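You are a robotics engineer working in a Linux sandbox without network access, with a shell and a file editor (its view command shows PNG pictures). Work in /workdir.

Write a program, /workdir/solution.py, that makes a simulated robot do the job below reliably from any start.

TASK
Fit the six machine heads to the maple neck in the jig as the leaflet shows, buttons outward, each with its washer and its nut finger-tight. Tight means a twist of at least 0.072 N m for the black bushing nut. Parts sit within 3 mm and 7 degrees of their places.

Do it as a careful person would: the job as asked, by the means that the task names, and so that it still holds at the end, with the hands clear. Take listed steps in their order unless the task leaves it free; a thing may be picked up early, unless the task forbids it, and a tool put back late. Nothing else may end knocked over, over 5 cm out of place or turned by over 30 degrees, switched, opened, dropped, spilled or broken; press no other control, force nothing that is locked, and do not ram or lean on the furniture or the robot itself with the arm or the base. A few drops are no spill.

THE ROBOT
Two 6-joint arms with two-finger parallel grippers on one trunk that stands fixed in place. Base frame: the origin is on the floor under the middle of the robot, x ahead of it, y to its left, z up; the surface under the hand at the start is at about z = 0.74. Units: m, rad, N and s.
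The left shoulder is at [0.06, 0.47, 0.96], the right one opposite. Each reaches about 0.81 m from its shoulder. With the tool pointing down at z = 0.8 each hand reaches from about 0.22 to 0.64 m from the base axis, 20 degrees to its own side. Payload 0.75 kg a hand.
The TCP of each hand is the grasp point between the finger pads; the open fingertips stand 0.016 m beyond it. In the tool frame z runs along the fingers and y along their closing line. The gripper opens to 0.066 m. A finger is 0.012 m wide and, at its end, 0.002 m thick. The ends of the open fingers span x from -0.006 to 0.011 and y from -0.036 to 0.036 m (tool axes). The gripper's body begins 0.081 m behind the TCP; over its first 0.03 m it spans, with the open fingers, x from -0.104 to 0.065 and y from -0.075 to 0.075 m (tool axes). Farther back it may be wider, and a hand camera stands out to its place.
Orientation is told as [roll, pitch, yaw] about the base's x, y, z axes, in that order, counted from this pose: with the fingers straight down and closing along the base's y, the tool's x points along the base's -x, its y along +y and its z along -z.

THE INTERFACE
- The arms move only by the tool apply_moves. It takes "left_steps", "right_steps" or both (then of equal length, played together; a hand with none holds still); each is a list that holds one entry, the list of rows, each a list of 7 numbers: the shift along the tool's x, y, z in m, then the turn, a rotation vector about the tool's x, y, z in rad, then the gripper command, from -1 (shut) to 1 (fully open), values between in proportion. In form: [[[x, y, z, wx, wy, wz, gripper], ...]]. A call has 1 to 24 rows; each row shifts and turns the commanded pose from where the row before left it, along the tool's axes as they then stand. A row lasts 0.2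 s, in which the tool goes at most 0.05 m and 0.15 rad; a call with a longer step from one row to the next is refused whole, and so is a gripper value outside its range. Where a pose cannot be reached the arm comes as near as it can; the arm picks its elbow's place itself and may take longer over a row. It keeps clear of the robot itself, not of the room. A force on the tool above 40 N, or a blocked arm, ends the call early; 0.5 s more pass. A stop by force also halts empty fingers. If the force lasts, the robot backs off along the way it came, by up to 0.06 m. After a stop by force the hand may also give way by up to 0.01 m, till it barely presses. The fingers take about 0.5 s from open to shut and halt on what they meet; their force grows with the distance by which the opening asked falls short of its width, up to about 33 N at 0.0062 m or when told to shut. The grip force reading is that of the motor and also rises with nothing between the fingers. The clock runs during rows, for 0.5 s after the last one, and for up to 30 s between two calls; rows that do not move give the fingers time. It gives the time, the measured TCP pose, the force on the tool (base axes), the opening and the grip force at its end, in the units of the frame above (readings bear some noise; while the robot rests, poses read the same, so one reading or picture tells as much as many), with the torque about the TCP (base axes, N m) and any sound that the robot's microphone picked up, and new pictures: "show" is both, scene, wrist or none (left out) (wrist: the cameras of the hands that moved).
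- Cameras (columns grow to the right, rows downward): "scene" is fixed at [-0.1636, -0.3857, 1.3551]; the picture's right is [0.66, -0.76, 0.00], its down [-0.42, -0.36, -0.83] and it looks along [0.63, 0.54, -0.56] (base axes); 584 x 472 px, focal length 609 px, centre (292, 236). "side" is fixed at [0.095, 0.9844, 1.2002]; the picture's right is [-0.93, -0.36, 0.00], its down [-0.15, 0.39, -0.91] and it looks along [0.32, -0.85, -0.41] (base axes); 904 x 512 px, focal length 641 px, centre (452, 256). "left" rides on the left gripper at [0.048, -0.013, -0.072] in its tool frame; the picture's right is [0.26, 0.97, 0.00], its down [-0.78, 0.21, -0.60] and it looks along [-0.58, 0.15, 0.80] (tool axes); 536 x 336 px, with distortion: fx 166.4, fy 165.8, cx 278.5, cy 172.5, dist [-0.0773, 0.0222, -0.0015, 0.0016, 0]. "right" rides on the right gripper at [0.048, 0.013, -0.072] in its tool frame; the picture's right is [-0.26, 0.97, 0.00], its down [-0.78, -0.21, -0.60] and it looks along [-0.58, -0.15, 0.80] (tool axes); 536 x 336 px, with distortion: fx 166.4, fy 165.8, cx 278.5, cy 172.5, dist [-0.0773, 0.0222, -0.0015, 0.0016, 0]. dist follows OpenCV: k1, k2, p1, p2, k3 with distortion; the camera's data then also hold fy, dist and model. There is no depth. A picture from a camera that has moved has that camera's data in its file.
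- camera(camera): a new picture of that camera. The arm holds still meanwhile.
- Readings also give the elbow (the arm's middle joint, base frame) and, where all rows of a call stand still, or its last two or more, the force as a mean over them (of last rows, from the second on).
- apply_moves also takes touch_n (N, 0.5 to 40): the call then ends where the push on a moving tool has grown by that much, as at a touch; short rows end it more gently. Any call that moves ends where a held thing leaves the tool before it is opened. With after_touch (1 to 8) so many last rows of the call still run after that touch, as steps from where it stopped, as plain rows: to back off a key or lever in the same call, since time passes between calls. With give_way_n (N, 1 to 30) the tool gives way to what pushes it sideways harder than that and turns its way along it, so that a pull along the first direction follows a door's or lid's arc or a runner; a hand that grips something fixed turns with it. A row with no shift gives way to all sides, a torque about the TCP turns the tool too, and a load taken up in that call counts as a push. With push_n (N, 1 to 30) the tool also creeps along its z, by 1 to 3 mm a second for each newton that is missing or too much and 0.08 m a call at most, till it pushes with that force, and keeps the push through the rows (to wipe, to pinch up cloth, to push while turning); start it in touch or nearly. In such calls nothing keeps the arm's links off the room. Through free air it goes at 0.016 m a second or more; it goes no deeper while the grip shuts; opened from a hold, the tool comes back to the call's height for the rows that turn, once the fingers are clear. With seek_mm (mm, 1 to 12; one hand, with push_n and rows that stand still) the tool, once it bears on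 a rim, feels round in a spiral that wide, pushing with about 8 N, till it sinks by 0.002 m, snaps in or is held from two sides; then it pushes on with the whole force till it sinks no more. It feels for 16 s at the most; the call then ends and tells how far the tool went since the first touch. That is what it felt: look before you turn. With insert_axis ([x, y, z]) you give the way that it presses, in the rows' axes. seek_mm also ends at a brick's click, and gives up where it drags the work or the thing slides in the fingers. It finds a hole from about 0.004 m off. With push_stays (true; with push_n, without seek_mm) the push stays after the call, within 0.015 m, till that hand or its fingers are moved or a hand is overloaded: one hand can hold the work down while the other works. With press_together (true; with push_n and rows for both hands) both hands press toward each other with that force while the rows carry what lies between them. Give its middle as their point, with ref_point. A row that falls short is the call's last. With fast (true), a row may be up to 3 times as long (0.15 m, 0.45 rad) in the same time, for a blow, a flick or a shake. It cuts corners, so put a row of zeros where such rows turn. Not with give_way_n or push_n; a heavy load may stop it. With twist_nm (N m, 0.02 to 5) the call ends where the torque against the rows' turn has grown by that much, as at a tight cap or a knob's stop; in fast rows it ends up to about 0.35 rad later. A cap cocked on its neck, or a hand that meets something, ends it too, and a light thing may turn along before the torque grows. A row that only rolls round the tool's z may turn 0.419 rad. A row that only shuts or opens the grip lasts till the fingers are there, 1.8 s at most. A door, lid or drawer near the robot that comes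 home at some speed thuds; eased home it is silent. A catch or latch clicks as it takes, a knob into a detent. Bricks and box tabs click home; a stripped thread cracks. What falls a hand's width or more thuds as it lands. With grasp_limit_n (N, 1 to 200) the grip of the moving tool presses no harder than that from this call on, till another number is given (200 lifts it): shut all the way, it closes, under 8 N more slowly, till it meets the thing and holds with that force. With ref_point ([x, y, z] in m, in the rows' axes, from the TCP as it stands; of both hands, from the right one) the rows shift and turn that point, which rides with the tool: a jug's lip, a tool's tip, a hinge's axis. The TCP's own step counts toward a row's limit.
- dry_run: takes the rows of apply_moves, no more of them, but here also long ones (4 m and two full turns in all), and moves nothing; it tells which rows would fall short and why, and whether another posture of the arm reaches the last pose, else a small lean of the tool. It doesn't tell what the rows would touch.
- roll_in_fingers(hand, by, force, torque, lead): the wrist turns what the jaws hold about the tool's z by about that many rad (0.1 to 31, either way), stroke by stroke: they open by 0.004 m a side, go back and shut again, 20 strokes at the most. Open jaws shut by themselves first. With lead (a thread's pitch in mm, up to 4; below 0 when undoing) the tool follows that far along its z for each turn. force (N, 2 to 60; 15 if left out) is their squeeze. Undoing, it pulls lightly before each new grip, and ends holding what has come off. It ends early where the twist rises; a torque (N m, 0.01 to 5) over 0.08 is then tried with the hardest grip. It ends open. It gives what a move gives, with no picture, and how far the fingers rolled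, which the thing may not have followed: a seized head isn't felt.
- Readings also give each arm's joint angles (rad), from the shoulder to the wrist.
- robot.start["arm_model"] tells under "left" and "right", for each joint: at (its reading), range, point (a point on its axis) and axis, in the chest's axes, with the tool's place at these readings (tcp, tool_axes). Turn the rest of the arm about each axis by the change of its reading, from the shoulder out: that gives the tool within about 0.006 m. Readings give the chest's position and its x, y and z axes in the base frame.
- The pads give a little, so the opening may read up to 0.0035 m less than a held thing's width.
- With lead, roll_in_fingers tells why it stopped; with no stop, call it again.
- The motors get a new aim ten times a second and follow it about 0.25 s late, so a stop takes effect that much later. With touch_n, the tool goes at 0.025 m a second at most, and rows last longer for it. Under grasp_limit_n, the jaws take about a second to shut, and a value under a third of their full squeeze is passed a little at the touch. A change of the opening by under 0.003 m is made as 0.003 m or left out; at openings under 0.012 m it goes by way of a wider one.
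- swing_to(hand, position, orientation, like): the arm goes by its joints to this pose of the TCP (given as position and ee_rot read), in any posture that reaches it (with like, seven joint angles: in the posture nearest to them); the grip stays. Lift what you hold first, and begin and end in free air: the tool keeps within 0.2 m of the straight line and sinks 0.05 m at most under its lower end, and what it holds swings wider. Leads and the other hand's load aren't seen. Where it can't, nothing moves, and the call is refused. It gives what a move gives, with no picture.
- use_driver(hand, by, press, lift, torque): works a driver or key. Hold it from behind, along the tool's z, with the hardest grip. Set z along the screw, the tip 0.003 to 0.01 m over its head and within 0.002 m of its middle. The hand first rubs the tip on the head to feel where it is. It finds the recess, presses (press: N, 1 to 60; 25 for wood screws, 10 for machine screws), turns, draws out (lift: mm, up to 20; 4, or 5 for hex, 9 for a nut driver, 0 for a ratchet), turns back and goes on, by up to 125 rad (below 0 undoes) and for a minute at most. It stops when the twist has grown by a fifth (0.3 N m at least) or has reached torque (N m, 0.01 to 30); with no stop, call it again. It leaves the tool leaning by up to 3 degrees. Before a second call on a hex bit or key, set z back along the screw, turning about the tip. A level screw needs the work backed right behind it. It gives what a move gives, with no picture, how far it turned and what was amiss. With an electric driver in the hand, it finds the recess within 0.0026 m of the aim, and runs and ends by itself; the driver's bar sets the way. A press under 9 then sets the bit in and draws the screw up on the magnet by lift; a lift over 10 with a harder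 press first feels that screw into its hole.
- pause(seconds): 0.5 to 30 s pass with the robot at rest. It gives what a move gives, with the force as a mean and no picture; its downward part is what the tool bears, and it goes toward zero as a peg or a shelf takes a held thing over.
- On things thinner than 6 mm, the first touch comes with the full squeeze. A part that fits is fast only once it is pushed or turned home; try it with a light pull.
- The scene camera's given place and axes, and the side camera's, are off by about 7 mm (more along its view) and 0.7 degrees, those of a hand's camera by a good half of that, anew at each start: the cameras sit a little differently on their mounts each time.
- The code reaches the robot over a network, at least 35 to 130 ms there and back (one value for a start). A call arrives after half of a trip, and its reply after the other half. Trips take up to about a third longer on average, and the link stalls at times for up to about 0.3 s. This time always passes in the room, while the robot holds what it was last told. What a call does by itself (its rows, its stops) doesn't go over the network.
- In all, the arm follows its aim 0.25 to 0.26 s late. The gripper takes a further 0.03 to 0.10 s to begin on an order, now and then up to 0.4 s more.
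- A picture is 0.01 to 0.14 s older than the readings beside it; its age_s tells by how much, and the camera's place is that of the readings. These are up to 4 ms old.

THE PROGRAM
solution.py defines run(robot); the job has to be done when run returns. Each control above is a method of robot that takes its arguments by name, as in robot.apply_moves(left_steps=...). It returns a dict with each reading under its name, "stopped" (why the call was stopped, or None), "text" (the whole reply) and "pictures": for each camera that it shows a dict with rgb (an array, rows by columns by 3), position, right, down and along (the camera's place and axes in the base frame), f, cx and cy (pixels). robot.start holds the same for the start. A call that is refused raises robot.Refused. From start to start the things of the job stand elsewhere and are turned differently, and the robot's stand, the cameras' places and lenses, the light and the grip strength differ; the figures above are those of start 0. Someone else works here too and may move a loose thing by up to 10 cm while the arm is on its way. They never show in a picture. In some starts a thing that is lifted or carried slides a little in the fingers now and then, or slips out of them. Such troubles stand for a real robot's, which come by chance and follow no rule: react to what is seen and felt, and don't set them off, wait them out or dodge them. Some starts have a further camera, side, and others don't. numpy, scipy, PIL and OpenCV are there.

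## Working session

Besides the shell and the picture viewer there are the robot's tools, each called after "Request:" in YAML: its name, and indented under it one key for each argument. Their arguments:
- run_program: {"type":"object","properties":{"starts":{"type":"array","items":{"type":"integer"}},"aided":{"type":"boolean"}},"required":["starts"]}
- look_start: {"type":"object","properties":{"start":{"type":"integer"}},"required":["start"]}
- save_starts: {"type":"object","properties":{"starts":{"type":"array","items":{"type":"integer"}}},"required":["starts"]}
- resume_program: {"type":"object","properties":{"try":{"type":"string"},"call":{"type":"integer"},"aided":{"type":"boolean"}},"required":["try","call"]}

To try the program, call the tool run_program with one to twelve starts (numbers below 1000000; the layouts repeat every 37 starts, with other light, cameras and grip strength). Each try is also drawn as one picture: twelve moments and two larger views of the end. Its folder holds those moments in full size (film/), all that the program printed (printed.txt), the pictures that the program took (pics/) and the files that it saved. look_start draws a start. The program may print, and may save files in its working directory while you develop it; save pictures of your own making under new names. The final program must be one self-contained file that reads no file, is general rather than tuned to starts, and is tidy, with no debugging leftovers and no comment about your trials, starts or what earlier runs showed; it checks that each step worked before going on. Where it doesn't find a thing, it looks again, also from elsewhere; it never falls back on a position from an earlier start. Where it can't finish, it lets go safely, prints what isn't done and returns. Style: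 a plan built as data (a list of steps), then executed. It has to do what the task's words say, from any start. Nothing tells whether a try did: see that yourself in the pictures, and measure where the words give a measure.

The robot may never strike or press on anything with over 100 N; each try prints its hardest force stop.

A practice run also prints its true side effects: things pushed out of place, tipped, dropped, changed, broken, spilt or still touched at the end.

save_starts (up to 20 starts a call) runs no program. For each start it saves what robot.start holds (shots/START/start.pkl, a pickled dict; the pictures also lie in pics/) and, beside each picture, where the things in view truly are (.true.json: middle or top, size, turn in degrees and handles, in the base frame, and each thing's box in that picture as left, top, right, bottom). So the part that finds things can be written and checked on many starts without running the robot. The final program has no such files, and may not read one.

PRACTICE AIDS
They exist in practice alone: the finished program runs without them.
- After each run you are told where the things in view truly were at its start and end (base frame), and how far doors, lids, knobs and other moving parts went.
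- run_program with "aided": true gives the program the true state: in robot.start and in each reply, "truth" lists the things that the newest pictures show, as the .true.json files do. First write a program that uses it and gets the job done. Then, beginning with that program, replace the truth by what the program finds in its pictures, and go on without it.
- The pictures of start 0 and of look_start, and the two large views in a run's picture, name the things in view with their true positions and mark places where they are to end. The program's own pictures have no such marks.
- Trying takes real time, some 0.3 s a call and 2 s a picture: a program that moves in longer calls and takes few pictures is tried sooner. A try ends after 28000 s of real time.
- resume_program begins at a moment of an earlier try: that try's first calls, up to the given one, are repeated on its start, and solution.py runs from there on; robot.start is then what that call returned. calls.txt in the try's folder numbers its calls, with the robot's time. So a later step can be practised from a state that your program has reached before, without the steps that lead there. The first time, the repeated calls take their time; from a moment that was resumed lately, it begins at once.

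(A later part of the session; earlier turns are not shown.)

```bash
cd /workdir && cat src/c_view.py src/d_parts.py
```

```text
# ------------------------------------------------------------------------------------------------ cameras

def finger_corners(width, side, length=0.025):
    """The corners of a finger's end piece, in the frame of the fingertips."""
    corners = []
    for back in (0.0, length):
        inner, outer = width / 2 + 0.095 * back, width / 2 + 1.65 * MM + 0.438 * back
        corners += [[x, side * y, -back] for y in (inner, outer) for x in (4.93 * MM + 0.203 * back, -4.93 * MM - 0.351 * back)]
    return np.array(corners)


def sample(image, pixels):
    if image.ndim == 3:
        return np.stack([sample(layer, pixels) for layer in np.moveaxis(image, -1, 0)], -1)
    return map_coordinates(image, [pixels[..., 1], pixels[..., 0]], order=1, cval=np.nan)


class View:
    """A picture from a hand's camera, with the pose from which it was taken."""

    def __init__(self, picture, arm):
        self.rgb = np.asarray(picture["rgb"])
        self.focal = np.array([picture["f"], picture.get("fy", picture["f"])])
        self.centre = np.array([picture["cx"], picture["cy"]]) - 0.5
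        self.dist = np.array(picture.get("dist", np.zeros(5)), float)
        self.arm, self.q, self.width = arm, arm.q.copy(), arm.width
        self.locate()

    def locate(self):
        self.pose = self.arm.camera_pose(self.q, self.arm.errors, self.arm.base)
        self.tips = self.arm.pose_at(self.q)

    def tones(self):
        """Channels in which black, white, bare metal and maple stand out from the bench; a mirror may have any colour."""
        colours = self.rgb + np.float32(12)
        red, green, blue = np.moveaxis(colours, -1, 0)
        return {"black": red, "white": blue, "steel": blue / red, "maple": (red + green) / 2, "mirror": colours}

    def clear(self):
        """1 where the fingers are not in the way, else 0."""
        mask = np.ones(self.rgb.shape[:2], np.uint8)
        for side in (-1, 1):
            shape = np.vstack([finger_corners(self.width, side, back) for back in (0.02, 0.045, 0.07)])
            cv2.fillConvexPoly(mask, cv2.convexHull(self.project(apply(self.tips, shape)).astype(np.int32)), 0)
        mask[int(0.8 * len(mask)):] = 0
        return cv2.erode(mask, np.ones((5, 5), np.uint8))

    def sees(self, points):
        ahead = (points - self.pose[:3, 3]) @ self.pose[:3, 2] > 0.02
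        return ahead & (np.nan_to_num(sample(self.clear, self.project(points))) > 0.5)

    def project(self, points, pose=None):
        pose = self.pose if pose is None else pose
        local = (np.asarray(points, float) - pose[:3, 3]) @ pose[:3, :3]
        depth = np.maximum(local[..., 2], 1e-4)
        x, y = np.clip(local[..., 0] / depth, -9, 9), np.clip(local[..., 1] / depth, -9, 9)
        k1, k2, p1, p2, k3 = self.dist
        r2 = x * x + y * y
        scale = 1 + r2 * (k1 + r2 * (k2 + r2 * k3))
        bent = [x * scale + 2 * p1 * x * y + p2 * (r2 + 2 * x * x), y * scale + p1 * (r2 + 2 * y * y) + 2 * p2 * x * y]
        return np.clip(np.stack(bent, -1) * self.focal + self.centre, -5000, 5000)

    def from_above(self, image, xs, ys, height):
        """`image` as it lies on a level plane; rows go with `xs` and columns with `ys`."""
        x, y = np.meshgrid(xs, ys, indexing="ij")
        pixels = self.project(np.stack([x, y, np.full_like(x, height)], -1)).astype(np.float32)
        return cv2.remap(image, pixels[..., 0], pixels[..., 1], cv2.INTER_LINEAR)

    def across(self, points, tangents, outward, pose=None):
        """Where edges of a model lie in the picture, and their outward normals there."""
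        pixels = self.project(points, pose)
        way = self.project(points + 1e-4 * tangents, pose) - pixels
        normals = np.c_[way[:, 1], -way[:, 0]] / (np.linalg.norm(way, axis=1, keepdims=True) + 1e-12)
        return pixels, normals * np.sign(np.sum((self.project(points + 1e-4 * outward, pose) - pixels) * normals, 1))[:, None]


def edges(image, pixels, normals, span, sign=1):
    """Near each pixel, the steepest fall of `image` along its normal (`sign` -1: rise; 0: change of colour).

    Gives the places found, the values before and after them, and which of them are sound.
    """
    steps = np.arange(-span - 2, span + 2.01, 0.25)
    values = sample(image, pixels[:, None] + steps[None, :, None] * normals[:, None])
    sound = np.isfinite(values).reshape(len(pixels), -1).all(1)
    values = np.nan_to_num(values)
    slope = gaussian_filter1d(values, 2.5, axis=1, order=1)
    fall = -sign * slope if sign else np.linalg.norm(slope, axis=-1)
    each, peak = np.arange(len(pixels)), fall[:, 8:-8].argmax(1) + 8
    before, top, after = fall[each, peak - 1], fall[each, peak], fall[each, peak + 1]
    offset = steps[peak] + 0.25 * np.clip(0.5 * (before - after) / np.minimum(before - 2 * top + after, -1e-9), -1, 1)
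    sound &= (top >= before) & (top >= after) & (top > 0)
    return pixels + offset[:, None] * normals, values[each, peak - 7], values[each, peak + 7], sound


def refine(misses, start, prior, softness, rounds=3):
    """Robust Gauss-Newton. `prior` is (centre, spread) of the parameters; gives them and their information."""
    values, (centre, spread) = np.array(start, float), prior
    for _ in range(rounds):
        miss = misses(values)
        slopes = np.array([(misses(values + step) - miss) / 1e-6 for step in 1e-6 * np.eye(len(values))]).T
        weighted = slopes.T / (1 + (miss / softness) ** 2) / softness ** 2
        information = weighted @ slopes + np.diag(1 / np.square(spread))
        values -= np.linalg.solve(information, weighted @ miss + (values - centre) / np.square(spread))
    return values, information


# ------------------------------------------------------------------------------- the plate and calibration

PLATE_SIZE, PLATE_TOP, POCKET_SIZE = np.array([0.090, 0.140]), 0.016, np.array([0.025, 0.021])
POCKETS = [np.array([x, y, 0.0]) for x in (0.024, -0.024) for y in (-0.042, 0.0, 0.042)]


def rectangle(centre, size, count, margin):
    """Points on the sides of a level rectangle, with their outward normals."""
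    points, normals = [], []
    for axis, sign, share in itertools.product((0, 1), (-1, 1), np.linspace(-1, 1, count)):
        normal, offset = np.zeros(3), np.zeros(3)
        normal[axis], offset[1 - axis] = sign, share * (size[1 - axis] / 2 - margin)
        points.append(centre + offset + normal * size[axis] / 2)
        normals.append(normal)
    return np.array(points), np.array(normals)


def plate_edges():
    rim = rectangle(np.zeros(3), PLATE_SIZE, 24, 7 * MM)
    holes = [rectangle(pocket, POCKET_SIZE, 6, 3 * MM) for pocket in POCKETS]
    points = np.vstack([rim[0], *[hole[0] for hole in holes]]) + PLATE_TOP * UP
    return points, np.vstack([rim[1], *[-hole[1] for hole in holes]])


def spot_plate(view, xs, ys):
    """Search the stretch of bench `xs` by `ys` for the plate; gives the match's score and the plate's frame."""
    step = xs[1] - xs[0]
    flat = view.from_above(view.tones["white"] / np.percentile(view.tones["white"], 99.5), xs, ys, PLATE_TOP)
    flat = np.maximum(flat, 0.3).astype(np.float32) + np.indices(flat.shape).sum(0).astype(np.float32) % 2 * 0.02
    rows, columns = int(0.056 / step), int(0.08 / step)
    grid = np.stack(np.meshgrid(np.arange(-rows, rows + 1), np.arange(-columns, columns + 1), indexing="ij"), -1) * step
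    best = (0.0, None)
    for yaw, scale in itertools.product(np.arange(-12, 13, 4) * DEG, (0.93, 1.0, 1.07)):
        local = grid @ rot_z(yaw)[:2, :2] / scale
        white = (np.abs(local) < PLATE_SIZE / 2).all(-1)
        for pocket in POCKETS:
            white &= ~(np.abs(local - pocket[:2]) < POCKET_SIZE / 2).all(-1)
        pattern = cv2.GaussianBlur(white.astype(np.float32), (0, 0), 2 * MM / step)
        _, score, _, (j, i) = cv2.minMaxLoc(cv2.matchTemplate(flat, pattern, cv2.TM_CCOEFF_NORMED))
        if score > best[0]:
            best = (score, frame([xs[i + rows], ys[j + columns], 0], rot_z(yaw)))
    return best


def fit_plate(view, pose, spans=(6, 4, 3, 2, 2)):
    """The camera's pose from the plate's edges, with its information matrix; None if too few edges fit."""
    points, outward = plate_edges()
    for span in spans:
        pixels, normals = view.across(points, np.cross(outward, UP), outward, pose)
        found, inside, outside, sound = edges(view.tones["white"] - 12, pixels, normals, span)
        white = np.percentile(inside, 80)
        sound &= (inside > 0.7 * white) & (outside < 0.7 * inside) & (outside > 0.15 * white)
        if sound.sum() < 50:
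            return None

        def misses(x):
            return np.sum((view.project(points[sound], pose @ twist(x)) - found[sound]) * normals[sound], 1) + x[6]

        spread = np.r_[[0.02] * 3, [0.01 * (7 - span)] * 3, 0.3]
        change, information = refine(misses, np.zeros(7), (np.zeros(7), spread), span / 5)
        agreeing = np.sum(np.abs(misses(change)) < 0.4)
        pose = pose @ twist(change)
    if agreeing < max(50, 0.7 * sound.sum()):
        return None
    return pose, np.linalg.inv(np.linalg.inv(information)[:6, :6] + np.diag(np.r_[[0.15 * MM] * 3, [1e-3] * 3] ** 2))


def fit_fingers(views):
    """The camera's place on the hand, from the outline of the fingers, with its information matrix."""
    arm = views[0].arm
    mount, values = inverse(TCP_TO_TIPS) @ arm.mount, np.r_[arm.errors[6:12], 0]
    for span in (4, 3, 2, 2):
        pose, outlines = mount @ twist(values), []
        for view, side in itertools.product(views, (-1, 1)):
            corners = finger_corners(view.width, side)
            hull = cv2.convexHull(view.project(corners, pose).astype(np.float32), returnPoints=False).ravel()
            for i, j in zip(hull, np.roll(hull, -1)):
                if min(i, j) < 4:
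                    points = np.linspace(corners[i], corners[j], 14)[1:-1]
                    tangents = np.tile(unit(corners[j] - corners[i]), (12, 1))
                    pixels, normals = view.across(points, tangents, points - corners.mean(0), pose)
                    found, inside, outside, sound = edges(view.rgb.max(2).astype(np.float32), pixels, normals, span, -1)
                    sound &= (inside < 85) & (outside - inside > 45)
                    outlines.append((points[sound], found[sound], normals[sound]))
        points, found, normals = map(np.vstack, zip(*outlines))

        def misses(x):
            return np.sum((views[0].project(points, mount @ twist(x)) - found) * normals, 1) + x[6]

        values, information = refine(misses, values, (np.zeros(7), np.r_[[0.01] * 3, [0.02] * 3, 0.1]), span / 5)
    spread = np.linalg.inv(information)[:6, :6] + np.diag(np.r_[[0.15 * MM] * 3, [2e-3] * 3] ** 2)
    return values[:6], np.linalg.inv(spread)


ERROR_SPREAD = np.r_[[0.015] * 3, [0.04] * 3, [6 * MM] * 3, [0.008] * 3, [0.7 * MM] * 3, [0.006, 0.006, 0.001]]


def calibrate(arms, sightings, mounts):
    """Fit the jig's place and both arms' errors to the `sightings` of the plate and the `mounts` seen."""
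    roots = [np.linalg.cholesky(information).T for _, _, information in sightings]

    def unpack(x):
        return inverse(frame(x[:3], rot_z(x[3]))), {arm: x[4 + 18 * i:22 + 18 * i] for i, arm in enumerate(arms)}

    def misses(x):
        base, errors = unpack(x)
        parts = [root @ untwist(inverse(pose) @ view.arm.camera_pose(view.q, errors[view.arm], base))
                 for root, (view, pose, _) in zip(roots, sightings)]
        parts += [np.linalg.cholesky(information).T @ (errors[arm][6:12] - mount) for arm, (mount, information) in mounts.items()]
        return np.concatenate([*parts, *[errors[arm] / ERROR_SPREAD for arm in arms], [(x[2] - BENCH_Z) / (2 * MM)]])

    jig = inverse(arms[0].base)
    start = np.concatenate([jig[:3, 3], [heading_of(jig[:, 0])], *[arm.errors for arm in arms]])
    for softness in (30.0, 3.0):
        start, _ = refine(misses, start, (start, np.ones(len(start))), softness)
    base, errors = unpack(start)
    for arm in arms:
        arm.base, arm.errors = base, errors[arm]



# ------------------------------------------------------------------------------------------ the small parts

Piece = namedtuple("Piece", "corners tone hole", defaults=(None, False))
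Kind = namedtuple("Kind", "name pieces period radius height")
SIGN = {"black": -1, "white": 1, "steel": 1, "maple": 1, "mirror": 0}


def prism(outline, *heights):
    return np.array([[x, y, z] for z in heights for x, y in outline]) * MM


def ring(radius, count=16):
    return [radius * along(angle)[:2] for angle in np.arange(count) * 2 * np.pi / count]


def rounded(x0, x1, half, radius):
    return [[(x0 + x1) / 2 + np.sign(x) * ((x1 - x0) / 2 - radius) + x, np.sign(y) * (half - radius) + y]
            for x, y in np.array(ring(radius, 12)) @ rot_z(15 * DEG)[:2, :2]]


def head_pieces(sunk=0.4):
    return [Piece(prism(rounded(-10, 14, 10, 2.5), sunk, 11.8), "black"),
            Piece(prism(rounded(26.6, 42, 10.7, 7), 7.5, 9.9), "white"),
            Piece(prism([[14, -2], [14, 2], [27, -2], [27, 2]], 6.7, 10.7)),
            Piece(prism(ring(4.5), 12, 35.5), "steel"),
            Piece(prism(ring(3.0), 35.5, 46.5))]


BUTTON = np.array([34.3, 0, 8.7]) * MM
HEAD = Kind("machine head", head_pieces(), 2 * np.pi, 17 * MM, 47 * MM)
WASHER = Kind("washer", [Piece(prism(ring(8.7, 30), 1.8), "mirror"), Piece(prism(ring(4.9, 20), 1.8), "mirror", True)], 0, 9 * MM, 2 * MM)
NUT = Kind("nut", [Piece(prism(ring(8.08, 6), 0, 7), "black")], np.pi / 3, 8.1 * MM, 7 * MM)


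@dataclass(eq=False)
class Part:
    """A part's frame has its origin on its axis and underside; a head's x points to its button."""
    kind: Kind
    pose: np.ndarray
    quality: float = 0.0

    @property
    def place(self):
        return self.pose[:3, 3]

    @property
    def yaw(self):
        return heading_of(self.pose[:, 0])

    @property
    def lean(self):
        return np.arccos(min(1.0, abs(self.pose[2, 2])))


def outlines(view, pieces, pose, hidden_by=()):
    """For each piece with a tone: the points of its visible silhouette, their pixels and the normals there."""
    corners = [apply(pose, piece.corners) for piece in pieces] + list(hidden_by)
    flat = [view.project(points) for points in corners]
    hulls = [cv2.convexHull(pixels.astype(np.float32), returnPoints=False).ravel() for pixels in flat]
    covers = [pixels[hull].astype(np.float32) for pixels, hull in zip(flat, hulls)]
    hollow = [piece.hole for piece in pieces] + [False] * len(hidden_by)
    for index, piece in enumerate(pieces):
        if piece.tone is None:
            continue
        hull = hulls[index]
        sides = flat[index][np.roll(hull, -1)] - flat[index][hull]
        ends = np.r_[0, np.cumsum(np.linalg.norm(sides, axis=1) + 1e-9)]
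        spots = np.linspace(0, ends[-1], int(np.clip(ends[-1] / 2, 12, 60)), endpoint=False)
        side = np.searchsorted(ends, spots, "right") - 1
        share = ((spots - ends[side]) / np.diff(ends)[side])[:, None]
        points = piece.corners[hull][side] * (1 - share) + piece.corners[np.roll(hull, -1)][side] * share
        normals = unit(np.c_[sides[side, 1], -sides[side, 0]] + 1e-12) * (-1 if piece.hole else 1)
        pixels, shown = view.project(apply(pose, points)), view.sees(apply(pose, points))
        for other, cover in enumerate(covers):
            if other != index and not hollow[other] and not (piece.hole and other < len(pieces)):
                shown &= np.array([cv2.pointPolygonTest(cover, pixel, True) for pixel in pixels.tolist()]) < -1.5
        if shown.any():
            yield piece.tone, points[shown], pixels[shown], normals[shown]


def contrast(tone, inside, outside):
    if not SIGN[tone]:
        return np.nan_to_num(np.linalg.norm((inside - outside) / (inside + outside + 1e-9), axis=-1))
    return np.nan_to_num(SIGN[tone] * (inside - outside) / (inside + outside + 1e-9))


def seek(view, part, radius, yaws=(0.0,), hidden_by=()):
    """Slide and turn the part's silhouette over the picture; gives the best contrast and the pose for it."""
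    steps = np.arange(-radius, radius + 1e-9, max(MM, radius / 12))
    shifts = np.array([[x, y, 0] for x in steps for y in steps if np.hypot(x, y) <= radius + 1e-9])
    slides = (view.project(part.place + shifts) - view.project(part.place))[:, None]
    best = (-1.0, part.pose)
    for yaw in yaws:
        pose, scores = frame(part.place, rot_z(yaw) @ part.pose[:3, :3]), []
        for tone, _, pixels, normals in outlines(view, part.kind.pieces, pose, hidden_by):
            inside, outside = (sample(view.tones[tone], pixels + way * normals + slides) for way in (-1.3, 1.8))
            scores.append(np.tanh(contrast(tone, inside, outside) / 0.2))
        if scores:
            score = np.hstack(scores).sum(1) / max(12, sum(each.shape[1] for each in scores))
            best = max(best, (score.max(), shifted(pose, shifts[score.argmax()])), key=lambda each: each[0])
    return best


ON_BENCH = np.r_[5 * MM, 5 * MM, 0.5 * MM, 0.002, 0.002, 0.2]
ANY_WAY = np.r_[5 * MM, 5 * MM, 5 * MM, 0.3, 0.3, 0.3]


def fit_part(views, part, spread, spans=(3, 2, 1.5, 1), hidden_by=(), axes=np.eye(3), trace=outlines):
    """The part's pose from its silhouettes. `spread` is the doubt of each shift and turn along `axes`."""
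    def posed(x):
        return frame(part.place + axes @ x[:3], rot(axes @ x[3:6]) @ part.pose[:3, :3])

    values, spread = np.zeros(6 + len(SIGN)), np.r_[spread, [0.25] * len(SIGN)]
    for span in spans:
        marks, expected = [], 0
        for view in views:
            for tone, points, pixels, normals in trace(view, part.kind.pieces, posed(values), hidden_by):
                found, inside, outside, sound = edges(view.tones[tone], pixels, normals, span, SIGN[tone])
                sound &= contrast(tone, inside, outside) > 0.07
                marks.append((view, points[sound], found[sound], normals[sound], 6 + list(SIGN).index(tone)))
                expected += len(points)
        if sum(len(mark[1]) for mark in marks) < 8:
            return Part(part.kind, part.pose)

        def misses(x):
            pose = posed(x)
            return np.concatenate([np.sum((view.project(apply(pose, points)) - found) * normals, 1) + x[bias]
                                   for view, points, found, normals, bias in marks])

        values, _ = refine(misses, values, (0 * values, spread), max(0.5, span / 3), rounds=2)
    return Part(part.kind, posed(values), np.sum(np.abs(misses(values)) < 0.7) / max(expected, 14))


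def hints(view, xs, ys):
    """Spots in the stretch of bench `xs` by `ys` that look like a nut, a washer or a head's button."""
    step = xs[1] - xs[0]
    grid = np.stack(np.meshgrid(xs, ys, [0.0], indexing="ij"), -1)[:, :, 0]
    rays = grid - view.pose[:3, 3]
    usable = (view.from_above(view.clear, xs, ys, 0.0) > 0) & (unit(rays)[..., 2] < -0.55) & (np.linalg.norm(rays, axis=-1) < 0.33)
    usable = cv2.erode((usable & (rays @ view.pose[:3, 2] > 0.02)).astype(np.uint8), np.ones((17, 17), np.uint8))

    def around(tone, height, radius):
        flat = cv2.GaussianBlur(view.from_above(view.tones[tone], xs, ys, height * MM), (0, 0), 0.7 * MM / step)
        return np.array([np.roll(flat, np.round(offset * MM / step).astype(int), (0, 1)) for offset in ring(radius, 12)])

    def standing_out(tone, inside, outside):
        return np.sort(contrast(tone, inside, outside), 0)[2:7].mean(0)

    metal, surround = around("steel", 1, 7), around("steel", 4, 13)
    wood = np.median(surround, 0) < 0.87
    colourless = contrast("steel", around("steel", 8, 4.5).mean(0), np.median(surround, 0)) > 0.06
    for kind, least, score in [(NUT, 0.2, standing_out("black", around("black", 3.5, 5.5), around("black", 3.5, 13))),
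                               (WASHER, 0.06, standing_out("steel", metal, np.maximum(surround, around("steel", 1, 1)))),
                               (HEAD, 0.18, standing_out("white", around("white", 8, 4.5), around("white", 8, 15)) * colourless)]:
        score = score * usable * wood
        for i, j in np.argwhere((score > least) & (score == cv2.dilate(score, np.ones((13, 13), np.uint8)))):
            yield score[i, j], kind, grid[i, j]


def good_views(views, place, count=3):
    """The views that have `place` close by, from above and clear of the fingers."""
    def merit(view):
        ray = view.pose[:3, 3] - place
        return ray[2] / (ray @ ray)
    around = place + prism(ring(11, 6), 4)
    return sorted((view for view in views if view.sees(around).all() and merit(view) > 1.6), key=merit, reverse=True)[:count]


def identify(views, kind, place):
    """The part of this kind that best explains the hint at `place`."""
    if kind is HEAD:
        yaws = np.arange(0, 360, 10) * DEG
        bodies = np.array([place - rot_z(yaw) @ (BUTTON * [1, 0, 0]) for yaw in yaws])
        darkness = [np.nan_to_num(sample(views[0].tones["black"], views[0].project(body + rot_z(yaw) @ [8 * MM, 0, 0] + prism(ring(5), 9))),
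                                  nan=255).mean() for body, yaw in zip(bodies, yaws)]
        guesses = [Part(HEAD, frame(bodies[i], rot_z(yaws[i]))) for i in np.argsort(darkness)[:6]]
    else:
        guesses = [Part(kind, frame(place, rot_z(yaw))) for yaw in ((0.0, 0.35, 0.7) if kind is NUT else (0.0,))]
    score, pose = max((seek(views[0], guess, 3 * MM) for guess in guesses), key=lambda each: each[0])
    if score < 0.3:
        return Part(kind, pose)
    part = fit_part(views, Part(kind, pose), ON_BENCH * [1, 1, 4, 1, 1, 1])
    return fit_part(views, part, ANY_WAY) if kind is WASHER else part


def find_parts(views, xs, ys):
    """All heads, washers and nuts that the views show in the stretch of bench `xs` by `ys`."""
    tried, parts = [], []
    for _, kind, place in sorted((hint for view in views for hint in hints(view, xs, ys)), key=lambda hint: -hint[0]):
        seen_by = good_views(views, place)
        if seen_by and not any(kind is other and np.linalg.norm(place - spot) < 8 * MM for other, spot in tried):
            tried.append((kind, place))
            parts.append(identify(seen_by, kind, place))
    kept = []
    for part in sorted(parts, key=lambda part: (part.kind is not HEAD, -part.quality)):
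        taken = [(other.place, 0.8 * other.kind.radius) for other in kept]
        taken += [(apply(other.pose, BUTTON), 8 * MM) for other in kept if other.kind is HEAD]
        if part.quality > 0.62 and all(np.hypot(*(part.place - spot)[:2]) > radius + 4 * MM for spot, radius in taken):
            kept.append(part)
    return kept
```

```bash
cd /workdir && cat src/d_partsneck.py src/e_cell.py src/f_plan.py
```

```text
# ------------------------------------------------------------------------------------------------ the neck

HEADSTOCK = np.array([[-21.5, 103], [-24, 82], [-37, 62], [-36.5, -70], [-12, -92], [36.5, -78], [37, 62], [24, 82], [21.5, 103]])
FRETBOARD = np.array([[-27.5, 570], [-21, 106], [21, 106], [27.5, 570]])
DOTS = np.array([[0, 753 - 648 * 1.0297 / 2 ** (fret / 12)] for fret in (3, 5, 7, 9, 15, 17, 19, 21)])
HOLES = np.array([[x, y] for x in (22, -22) for y in (-42, 0, 42)])
HEADSTOCK_TOP, FRETBOARD_TOP = 14 * MM, 26 * MM
NECK = Kind("neck", [Piece(prism(HEADSTOCK[2:7], 0, 14)), Piece(prism(HEADSTOCK[[0, 1, 2, 6, 7, 8]], 0, 14))]
            + [Piece(prism([[x, y + more] for x in (-27, 27) for more in (0, 47.2)], 0, 28)) for y in np.arange(99, 560, 47.2)], 2 * np.pi, 0.33, 28 * MM)


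def border(corners, spacing):
    """Points along a polygon that runs counter-clockwise, with their outward normals."""
    points, normals = [], []
    for a, b in zip(corners, corners[1:]):
        count = max(1, int(np.linalg.norm(b - a) / spacing))
        points += [a + (b - a) * share for share in (np.arange(count) + 0.5) / count]
        normals += [unit(np.array([b[1] - a[1], a[0] - b[0], 0]))] * count
    return prism(points, 0), np.array(normals)


@functools.cache
def neck_edges():
    def circles(centres, radius, way):
        points = prism([centre + offset for centre in centres for offset in ring(radius, 12)], 0)
        return points, np.tile(prism(ring(way / MM, 12), 0), (len(centres), 1))

    return [("maple", HEADSTOCK_TOP, HEADSTOCK_TOP, *circles(HOLES, 5.0, -1)),
            ("white", FRETBOARD_TOP, FRETBOARD_TOP, *circles(DOTS, 3.0, 1)),
            ("maple", HEADSTOCK_TOP, HEADSTOCK_TOP, *border(HEADSTOCK[1:8], 6)),
            ("black", FRETBOARD_TOP, FRETBOARD_TOP - 6 * MM, *border(FRETBOARD[[2, 3, 0, 1]], 9))]


def neck_outlines(view, _, pose, hidden_by=(), reach=1.0):
    """Like `outlines`, for the holes, the headstock's rim and the fretboard's sides up to `reach` along the neck."""
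    for tone, top, bottom, points, outward in neck_edges():
        outward, rays = outward @ pose[:3, :3].T, view.pose[:3, 3] - apply(pose, points)
        points = points + np.where(np.sum(outward * rays, 1) > 0, bottom, top)[:, None] * UP
        shown = view.sees(apply(pose, points)) & (points[:, 1] < reach) & (rays[:, 2] / np.sum(rays ** 2, 1) > 1.6)
        if shown.any():
            yield tone, points[shown], *view.across(apply(pose, points[shown]), np.cross(outward[shown], pose[:3, 2]), outward[shown])


def headstock_pattern(local):
    """How bright the headstock, its holes and the fretboard's start look at these places."""
    x, y = local[..., 0] / MM, local[..., 1] / MM + 20
    near, far = (np.interp(y, *HEADSTOCK[side].T[::-1]) for side in (slice(4, None, -1), slice(4, None)))
    holes = np.min([np.hypot(x - a, y - b) for a, b in HOLES], 0) < 5
    return np.where((x > near) & (x < far) & (y < 105), np.where(holes, -0.5, 1.0), 0.0) - ((np.abs(x) < 22) & (y >= 105))


def spot_neck(views, xs, ys):
    """Search the stretch of bench `xs` by `ys` for the headstock; gives the best match's score and the neck's pose."""
    step, best = xs[1] - xs[0], (0.0, None)
    rows, columns = int(0.06 / step), int(0.125 / step)
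    grid = np.stack(np.meshgrid(np.arange(-rows, rows + 1), np.arange(-columns, columns + 1), indexing="ij"), -1) * step
    flats = [np.where(view.from_above(view.clear, xs, ys, HEADSTOCK_TOP), np.log(view.from_above(view.tones["maple"], xs, ys, HEADSTOCK_TOP) + 1), np.nan)
             for view in views]
    flats = [np.nan_to_num(flat, nan=np.nanmedian(flat)).astype(np.float32) for flat in flats if np.isfinite(flat).mean() > 0.1]
    for yaw in np.arange(-30, 31, 3) * DEG:
        pattern = cv2.GaussianBlur(headstock_pattern(grid @ rot_z(yaw)[:2, :2]).astype(np.float32), (0, 0), 1.5 * MM / step)
        for flat in flats:
            _, score, _, (j, i) = cv2.minMaxLoc(cv2.matchTemplate(flat + np.indices(flat.shape).sum(0).astype(np.float32) % 2 * 0.05, pattern, cv2.TM_CCOEFF_NORMED))
            if score > best[0]:
                best = (score, frame([xs[i + rows], ys[j + columns], 0], rot_z(yaw)) @ frame([0, -20 * MM, 0]))
    return best


def fit_neck(views, pose, spread):
    """The neck's pose from its edges, working outward from the headstock."""
    for reach, spans in ((0.15, (4, 3)), (0.3, (4, 3)), (1.0, (4, 3, 2, 1.5))):
        neck = fit_part(views, Part(NECK, pose), spread, spans, axes=pose[:3, :3], trace=functools.partial(neck_outlines, reach=reach))
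        pose = neck.pose
    return neck


NECK_TIP, NECK_BALANCE, NECK_WEIGHT = -0.092, 0.265, 6.3


def lying(point, toward, at=0.0):
    """The neck's pose with its underside running from `point`, which lies `at` along it, toward `toward`."""
    length = unit(np.subtract(toward, point))
    width = unit(np.cross(length, UP))
    return frame(point - at * length, np.array([width, length, np.cross(width, length)]).T)
# ---------------------------------------------------------------------------------------------- the cell

TRAVEL_HEIGHT, HOVER = 0.115, 0.03


class Cell:
    """Both arms, calibrated against the jig, and their ways across the bench."""

    def __init__(self, robot):
        self.robot = robot
        self.arms = [Arm(robot, "left"), Arm(robot, "right")]
        self.sightings, self.mounts, self.parked = [], {}, set()
        self.views = []

    def other(self, arm):
        return self.arms[1 - self.arms.index(arm)]

    def nearer(self, place):
        return min(self.arms, key=lambda arm: np.linalg.norm(place - arm.root))

    def park(self, arm):
        if arm not in self.parked:
            self.travel(arm, frame(arm.root * [1, 1, 0] + [0.3, -0.1 * np.sign(arm.shoulder[1]), 0.26], hand_axes(0.0)), yields=False)
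            self.parked.add(arm)

    def rise(self, arm, height):
        """Straight up, drawing in toward the shoulder where the arm's reach asks for it."""
        pose = arm.pose
        if pose[2, 3] < height - 5 * MM:
            first = shifted(pose, min(HOVER, height - pose[2, 3]) * UP)
            arm.move(self.within_reach(arm, first, 0.02), self.within_reach(arm, shifted(pose, (height - pose[2, 3]) * UP)), stride=0.02)

    @staticmethod
    def within_reach(arm, pose, slack=-0.02):
        inward = unit((arm.root - pose[:3, 3]) * [1, 1, 0])
        for way in np.arange(0, 0.1, MM):
            if arm.solve(shifted(pose, way * inward), slack) is not None:
                return shifted(pose, way * inward)
        return pose

    def travel(self, arm, goal, height=TRAVEL_HEIGHT, yields=True, **options):
        """Up, across by the joints and down to `goal`; the other arm makes room first."""
        if yields:
            self.park(self.other(arm))
        self.parked.discard(arm)
        self.rise(arm, height)
        above = self.within_reach(arm, shifted(goal, max(0.0, height - goal[2, 3]) * UP))
        path = arm.arc(arm.joints_for(above), height - 5 * MM)
        if goal[2, 3] < height:
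            path += path[-1:] + arm.line([goal], 0.02, start=path[-1])
        if arm.follow(path, **options):
            raise Setback(f"the {arm.side} arm was stopped on its way: {arm.reply['stopped']}")

    def vantage(self, arm, target, distance, swing=0.0, tilt=0.0, aside=0.0):
        """A reachable pose from which the camera has `target` clear of the fingers."""
        sight = unit(np.array([-0.2, aside, 1.0]))
        heading = heading_of(target - arm.root)
        options = itertools.product(np.arange(tilt, 49 * DEG, 3 * DEG), (1.0, 0.75, 0.5, 0.25, 0.0), np.arange(0, 0.2, 0.015))
        for lean, share, back in sorted(options, key=lambda o: o[0] + abs(swing) * (1 - o[1]) + 8 * o[2]):
            axes = hand_axes(heading + swing * share, lean)
            camera = target - axes @ sight * (distance + back)
            pose = frame(camera - axes @ (arm.mount[:3, 3] - TCP_TO_TIPS[:3, 3]), axes)
            pose[2, 3] = max(pose[2, 3], 0.075)
            if arm.solve(pose) is not None:
                return pose
        raise Setback(f"the {arm.side} camera cannot look at {np.round(target, 3)}")

    def snap(self, arm, pose, **options):
        self.travel(arm, pose, rest=3, look=True, **options)
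        return arm.seen()

    def find_jig(self):
        """Look over the bench until the plate is seen, and move the frame's origin under it."""
        for (x, tilt), (arm, y) in itertools.product([(0.36, 8), (0.44, 22), (0.3, 0)], zip(self.arms[::-1], (-0.12, 0.12))):
            view = self.snap(arm, frame([x, y, 0.25], hand_axes(0.0, tilt * DEG)))
            score, plate = spot_plate(view, np.arange(0.25, 0.8, 2 * MM), np.arange(-0.4, 0.4, 2 * MM))
            if score > 0.75 and fit_plate(view, inverse(plate) @ view.pose):
                for each in self.arms:
                    each.base = inverse(plate) @ each.base
                return
        raise Setback("the jig's plate is not in sight")

    def sight_plate(self, view, doubt):
        """Add the view to the calibration if it shows the plate within `doubt` of where it is expected."""
        score, plate = spot_plate(view, np.arange(-0.06 - doubt, 0.06 + doubt, 2 * MM), np.arange(-0.084 - doubt, 0.084 + doubt, 2 * MM))
        fit = fit_plate(view, inverse(plate) @ view.pose) if score > 0.6 else None
        if fit:
            self.sightings.append((view, *fit))
        return bool(fit)

    def calibrate(self):
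        looks = [(0.26, 0, 10, 0.0, 66), (0.22, 70, 5, 0.0, 40), (0.27, 35, 35, -0.2, 20), (0.20, 0, 0, 0.15, 66),
                 (0.24, -35, 35, 0.2, 30), (0.22, -75, 5, 0.0, 50), (0.30, -50, 20, -0.2, 14), (0.20, 10, 42, 0.0, 66)]
        for arm in self.arms[::-1]:
            views = []
            for distance, swing, tilt, aside, opening in looks:
                arm.opening = opening * MM
                views.append(self.snap(arm, self.vantage(arm, PLATE_TOP * UP, distance, swing * DEG, tilt * DEG, aside), height=0.075))
            if sum(self.sight_plate(view, 0.03) for view in views) < 5:
                raise Setback(f"the {arm.side} camera does not make out the plate")
            self.mounts[arm] = fit_fingers(views)
            self.views += views
        calibrate(self.arms, self.sightings, self.mounts)
        for view in self.views:
            view.locate()

    def look_at(self, place, distance=0.21, swing=0.0, arm=None):
        arm = arm or self.nearer(place)
        arm.opening = FULL_OPENING
        return self.snap(arm, self.vantage(arm, np.asarray(place, float), distance, swing), height=0.1)



# ------------------------------------------------------------------------------------------ choosing grips

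def slab(x0, x1, y0, y1, top):
    return np.array([[x, y, top] for x in (x0, x1) for y in (y0, y1)])


BOARD_TOP, POCKET_FLOOR, REST_TOP, REST_FRONT, REST_BACK = 8 * MM, 12 * MM, 24 * MM, 0.515, 0.56
FIXTURES = [slab(-0.043, 0.043, 0.07, 0.572, BOARD_TOP),       # the jig's board,
            slab(-0.051, 0.051, -0.077, 0.077, PLATE_TOP),     # its pocket plate
            slab(-0.041, 0.041, REST_FRONT, REST_BACK, REST_TOP),          # and its heel rest
            slab(-0.170, -0.160, -0.108, 0.188, 8 * MM),       # the rail along the bench's front
            slab(-0.25, 0.3, 0.695, 0.84, 0.04)]               # the parts of another job


class Ground:
    """How high things stand on the bench, widened by a narrow, a fair and a wide margin."""
    STEP, CORNER, SHAPE = 1.5 * MM, np.array([-0.5, -0.45]), (580, 880)
    MARGINS, PRICES = (1.5 * MM, 4.5 * MM, 9 * MM), (np.inf, 2.5, 0.6)

    def __init__(self, blocks):
        heights = np.full(self.SHAPE, -1, np.float32)
        for block in sorted(blocks, key=lambda block: block[:, 2].max()):
            cv2.fillConvexPoly(heights, cv2.convexHull(self.cells(block)[:, ::-1].copy()), float(block[:, 2].max()))
        sizes = [2 * round(margin / self.STEP) + 1 for margin in self.MARGINS]
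        self.levels = [cv2.dilate(heights, cv2.getStructuringElement(cv2.MORPH_ELLIPSE, (size, size))) for size in sizes]

    def cells(self, points):
        return np.clip(np.round((points[:, :2] - self.CORNER) / self.STEP), 0, np.array(self.SHAPE) - 1).astype(np.int32)

    def crowding(self, points):
        cells = tuple(self.cells(points).T)
        for level, margin, price in zip(self.levels, self.MARGINS, self.PRICES):
            if (level[cells] + min(0.6 * margin, 2.5 * MM) > points[:, 2]).any():
                return price
        return 0.0


@functools.cache
def hand_points(*openings):
    """Points on the fingers, the gripper's face and the camera, in the frame of the fingertips."""
    points = [[x, y, -0.093] for x in np.linspace(-0.107, 0.063, 18) for y in np.linspace(-0.076, 0.076, 16)]
    points += [[0.055, y, -0.084] for y in np.linspace(-0.035, 0.035, 8)]
    for opening, side, back in itertools.product(openings, (-1, 1), np.array([0, 3, 7, 12, 18, 25, 33, 42, 52, 64, 78]) * MM):
        a, b, c, d = finger_corners(opening, side, back)[4:]
        count = 3 + int(back / 0.012)
        points += [*np.linspace(a, b, count), *np.linspace(c, d, count), *np.linspace(a, c, count)[1:-1], *np.linspace(b, d, count)[1:-1]]
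    return np.array(points)


Grip = namedtuple("Grip", "opening width force lowest")
GRIPS = {HEAD.name: Grip(24 * MM, 7.8 * MM, 200, 15.5 * MM), WASHER.name: Grip(27 * MM, 16.2 * MM, 12, 0.0), NUT.name: Grip(25 * MM, 13.3 * MM, 20, 0.0)}
HEADINGS, TILTS = np.arange(0, 360, 7.5) * DEG, np.arange(0, 49, 6) * DEG
TIP_HALF = 4.93 * MM


def grip_pose(kind, place, heading, tilt):
    """The fingertips' pose for taking a part that stands at `place`. Flat parts are taken with the tips' low corners."""
    back = TIP_HALF * {HEAD.name: 0.0, NUT.name: min(1.0, tilt / (40 * DEG)), WASHER.name: min(0.75, tilt / (24 * DEG))}[kind.name]
    lift = GRIPS[kind.name].lowest + TIP_HALF * np.sin(tilt)
    return frame(place + lift * UP + back * np.cos(tilt) * along(heading), hand_axes(heading, tilt))


def strain(arm, pose):
    """How badly the arm is placed for fine work at `pose`."""
    q = arm.solve(pose)
    if q is None or arm.solve(shifted(pose, HOVER * UP)) is None:
        return np.inf
    return 5 * max(0.0, 0.7 - q[2]) + 8 * max(0.0, q[1] - 1.08) + 3 * max(0.0, 0.5 - q[4]) + 0.1 * abs(q[5]) + 0.1 * abs(q[3]) + 4 * max(0.0, abs(q[5]) - 2.7)


def grip_costs(arm, kind, place, ground):
    """The cost of each tilt (rows) and heading (columns) of the hand at a part that stands at `place`."""
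    grip, costs = GRIPS[kind.name], np.full((len(TILTS), len(HEADINGS)), np.inf)
    if np.hypot(*(place - arm.root)[:2]) < 0.79:
        points = hand_points(grip.opening, grip.width)
        for (i, tilt), (j, heading) in itertools.product(enumerate(TILTS), enumerate(HEADINGS)):
            pose = grip_pose(kind, place, heading, tilt)
            cost = strain(arm, pose)
            if cost < np.inf:
                costs[i, j] = cost + ground.crowding(apply(pose, points)) + 2.0 * tilt ** 2 + 0.5 * tilt
    return costs


Carry = namedtuple("Carry", "cost arm part tilt heading turn target")
Carry.__doc__ = "Take `part` with `arm` at this `tilt` and `heading`, `turn` the hand about the vertical and put the part at the place `target`."


def best_carry(arm, part, taking, target, leaving):
    """Join the costs of `taking` the part and of `leaving` it at the pose `target`; only a head has to keep to its yaw."""
    if part.kind is NUT:
        taking = np.where(np.abs(wrap(HEADINGS - part.yaw, NUT.period)) <= HEADINGS[1] / 2 + 1e-9, taking, np.inf)
    if part.kind is HEAD:
        turn = heading_of(target[:, 0]) - part.yaw
        leaving = np.roll(leaving, -int(round(turn / HEADINGS[1])), axis=1)
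        costs = taking + np.maximum(leaving, (np.roll(leaving, 1, axis=1) + np.roll(leaving, -1, axis=1)) / 2)
    else:
        costs = taking + leaving.min(1, keepdims=True)
    i, j = np.unravel_index(costs.argmin(), costs.shape)
    if part.kind is not HEAD:
        turn = HEADINGS[leaving[i].argmin()] - HEADINGS[j]
    return Carry(costs[i, j], arm, part, TILTS[i], HEADINGS[j], turn, target[:3, 3])


def stroke_costs(costs, steps):
    """From the `costs` of single poses, those of clockwise strokes over so many `steps`, by the heading at which they start."""
    return np.max([np.roll(costs, step, axis=1) for step in range(steps + 1)], axis=0)


def cheapest(options):
    return min(options, key=lambda option: option[0])


def neck_hold(spot, pitch, roll):
    """The fingertips' pose on the neck, in its frame: leaning by `pitch` toward the headstock and by `roll` across."""
    height = max(9 * MM, 1.5 * MM + 32 * MM * np.sin(roll) + TIP_HALF * np.sin(pitch))
    return frame([(19 * MM - height) * np.tan(roll), spot, height], rot_y(-roll) @ hand_axes(-np.pi / 2, pitch))


def best_hold(arm, ground, spots, pitches, course):
    """The hold that suits all of the neck's `course`: (pose, where along the neck it is propped, whether it rises)."""
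    def cost(spot, pitch, roll):
        hold, total = neck_hold(spot, pitch, roll), 0.5 * pitch + 6 * roll ** 2 + roll
        for pose, prop, rises in course:
            tips = pose @ hold
            q = arm.solve(tips)
            if q is None:
                return np.inf
            torque = 15 * wrist_reach(q) + borne(spot, prop) * np.hypot(*(tips[:3, 3] - arm.root)[:2])
            total += (min(strain(arm, tips), 6) + min(ground.crowding(apply(tips, hand_points(0.05))), 30)) / len(course)
            total += 2 * max(0.0, torque - (10.6 if rises else 11.6)) ** 2
        return total

    options = itertools.product(spots, pitches * DEG, np.arange(0, 25, 3) * DEG)
    price, choice = min((cost(*option), option) for option in options)
    if price == np.inf:
        raise Setback("the neck is out of reach")
    log('hold', round(price, 2), choice[0], round(choice[1] / DEG), round(choice[2] / DEG))
    return neck_hold(*choice)


def borne(spot, prop):
    """The part of the neck's weight that a hand at `spot` bears while the neck is propped at `prop`."""
    return NECK_WEIGHT * (NECK_BALANCE - prop) / (spot - prop)


NECK_SHIFT, HEEL_LANE, OVER_POSTS = 0.12, 0.095, 0.076


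def heel_course(neck):
    """The neck's way while its heel is drawn along the jig and laid on the rest; the headstock trails on the bench."""
    length = 0.6
    tip = apply(neck, [0, NECK_TIP, 0]) * [1, 1, 0]
    heel, end = apply(neck, [0, NECK_TIP + length, 0]) * [1, 1, 0], NECK_SHIFT + NECK_TIP + length - 0.012
    beside = max(heel[1], end - 0.035)
    course = [(neck, NECK_TIP, False)]
    for goal in np.array([[min(heel[0], HEEL_LANE + 0.02), heel[1], 0.008], [HEEL_LANE, beside, 0.010], [HEEL_LANE, beside, 0.048],
                          [-0.018, end, 0.048], [-0.018, end, 0.027]]):
        for point in np.linspace(heel, goal, 12):
            tip = (point - length * unit(point - tip)) * [1, 1, 0]
        course.append((lying(tip, goal, NECK_TIP), NECK_TIP, goal[2] > 0.04))
        heel = goal
    return course


def headstock_course(neck):
    """The neck's way from beside the plate to over the posts, while its heel slides on the rest."""
    x, y, z = neck[:3, 3]
    prop = apply(neck, [0, (REST_BACK - y) / neck[1, 1], 0]) * [1, 1, 0] + REST_TOP * UP
    out = max(x, 0.094)
    return [(neck, REST_FRONT - y, False), (lying([out, y, z + 2 * MM], prop + 2 * MM * UP), REST_FRONT - y, False),
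            (lying([out, y, OVER_POSTS], prop), REST_BACK - y, True), (lying([0, y, OVER_POSTS], prop), REST_BACK - y, True),
            (lying([0, 0, OVER_POSTS], [0, REST_BACK, REST_TOP]), REST_BACK, False)]
```

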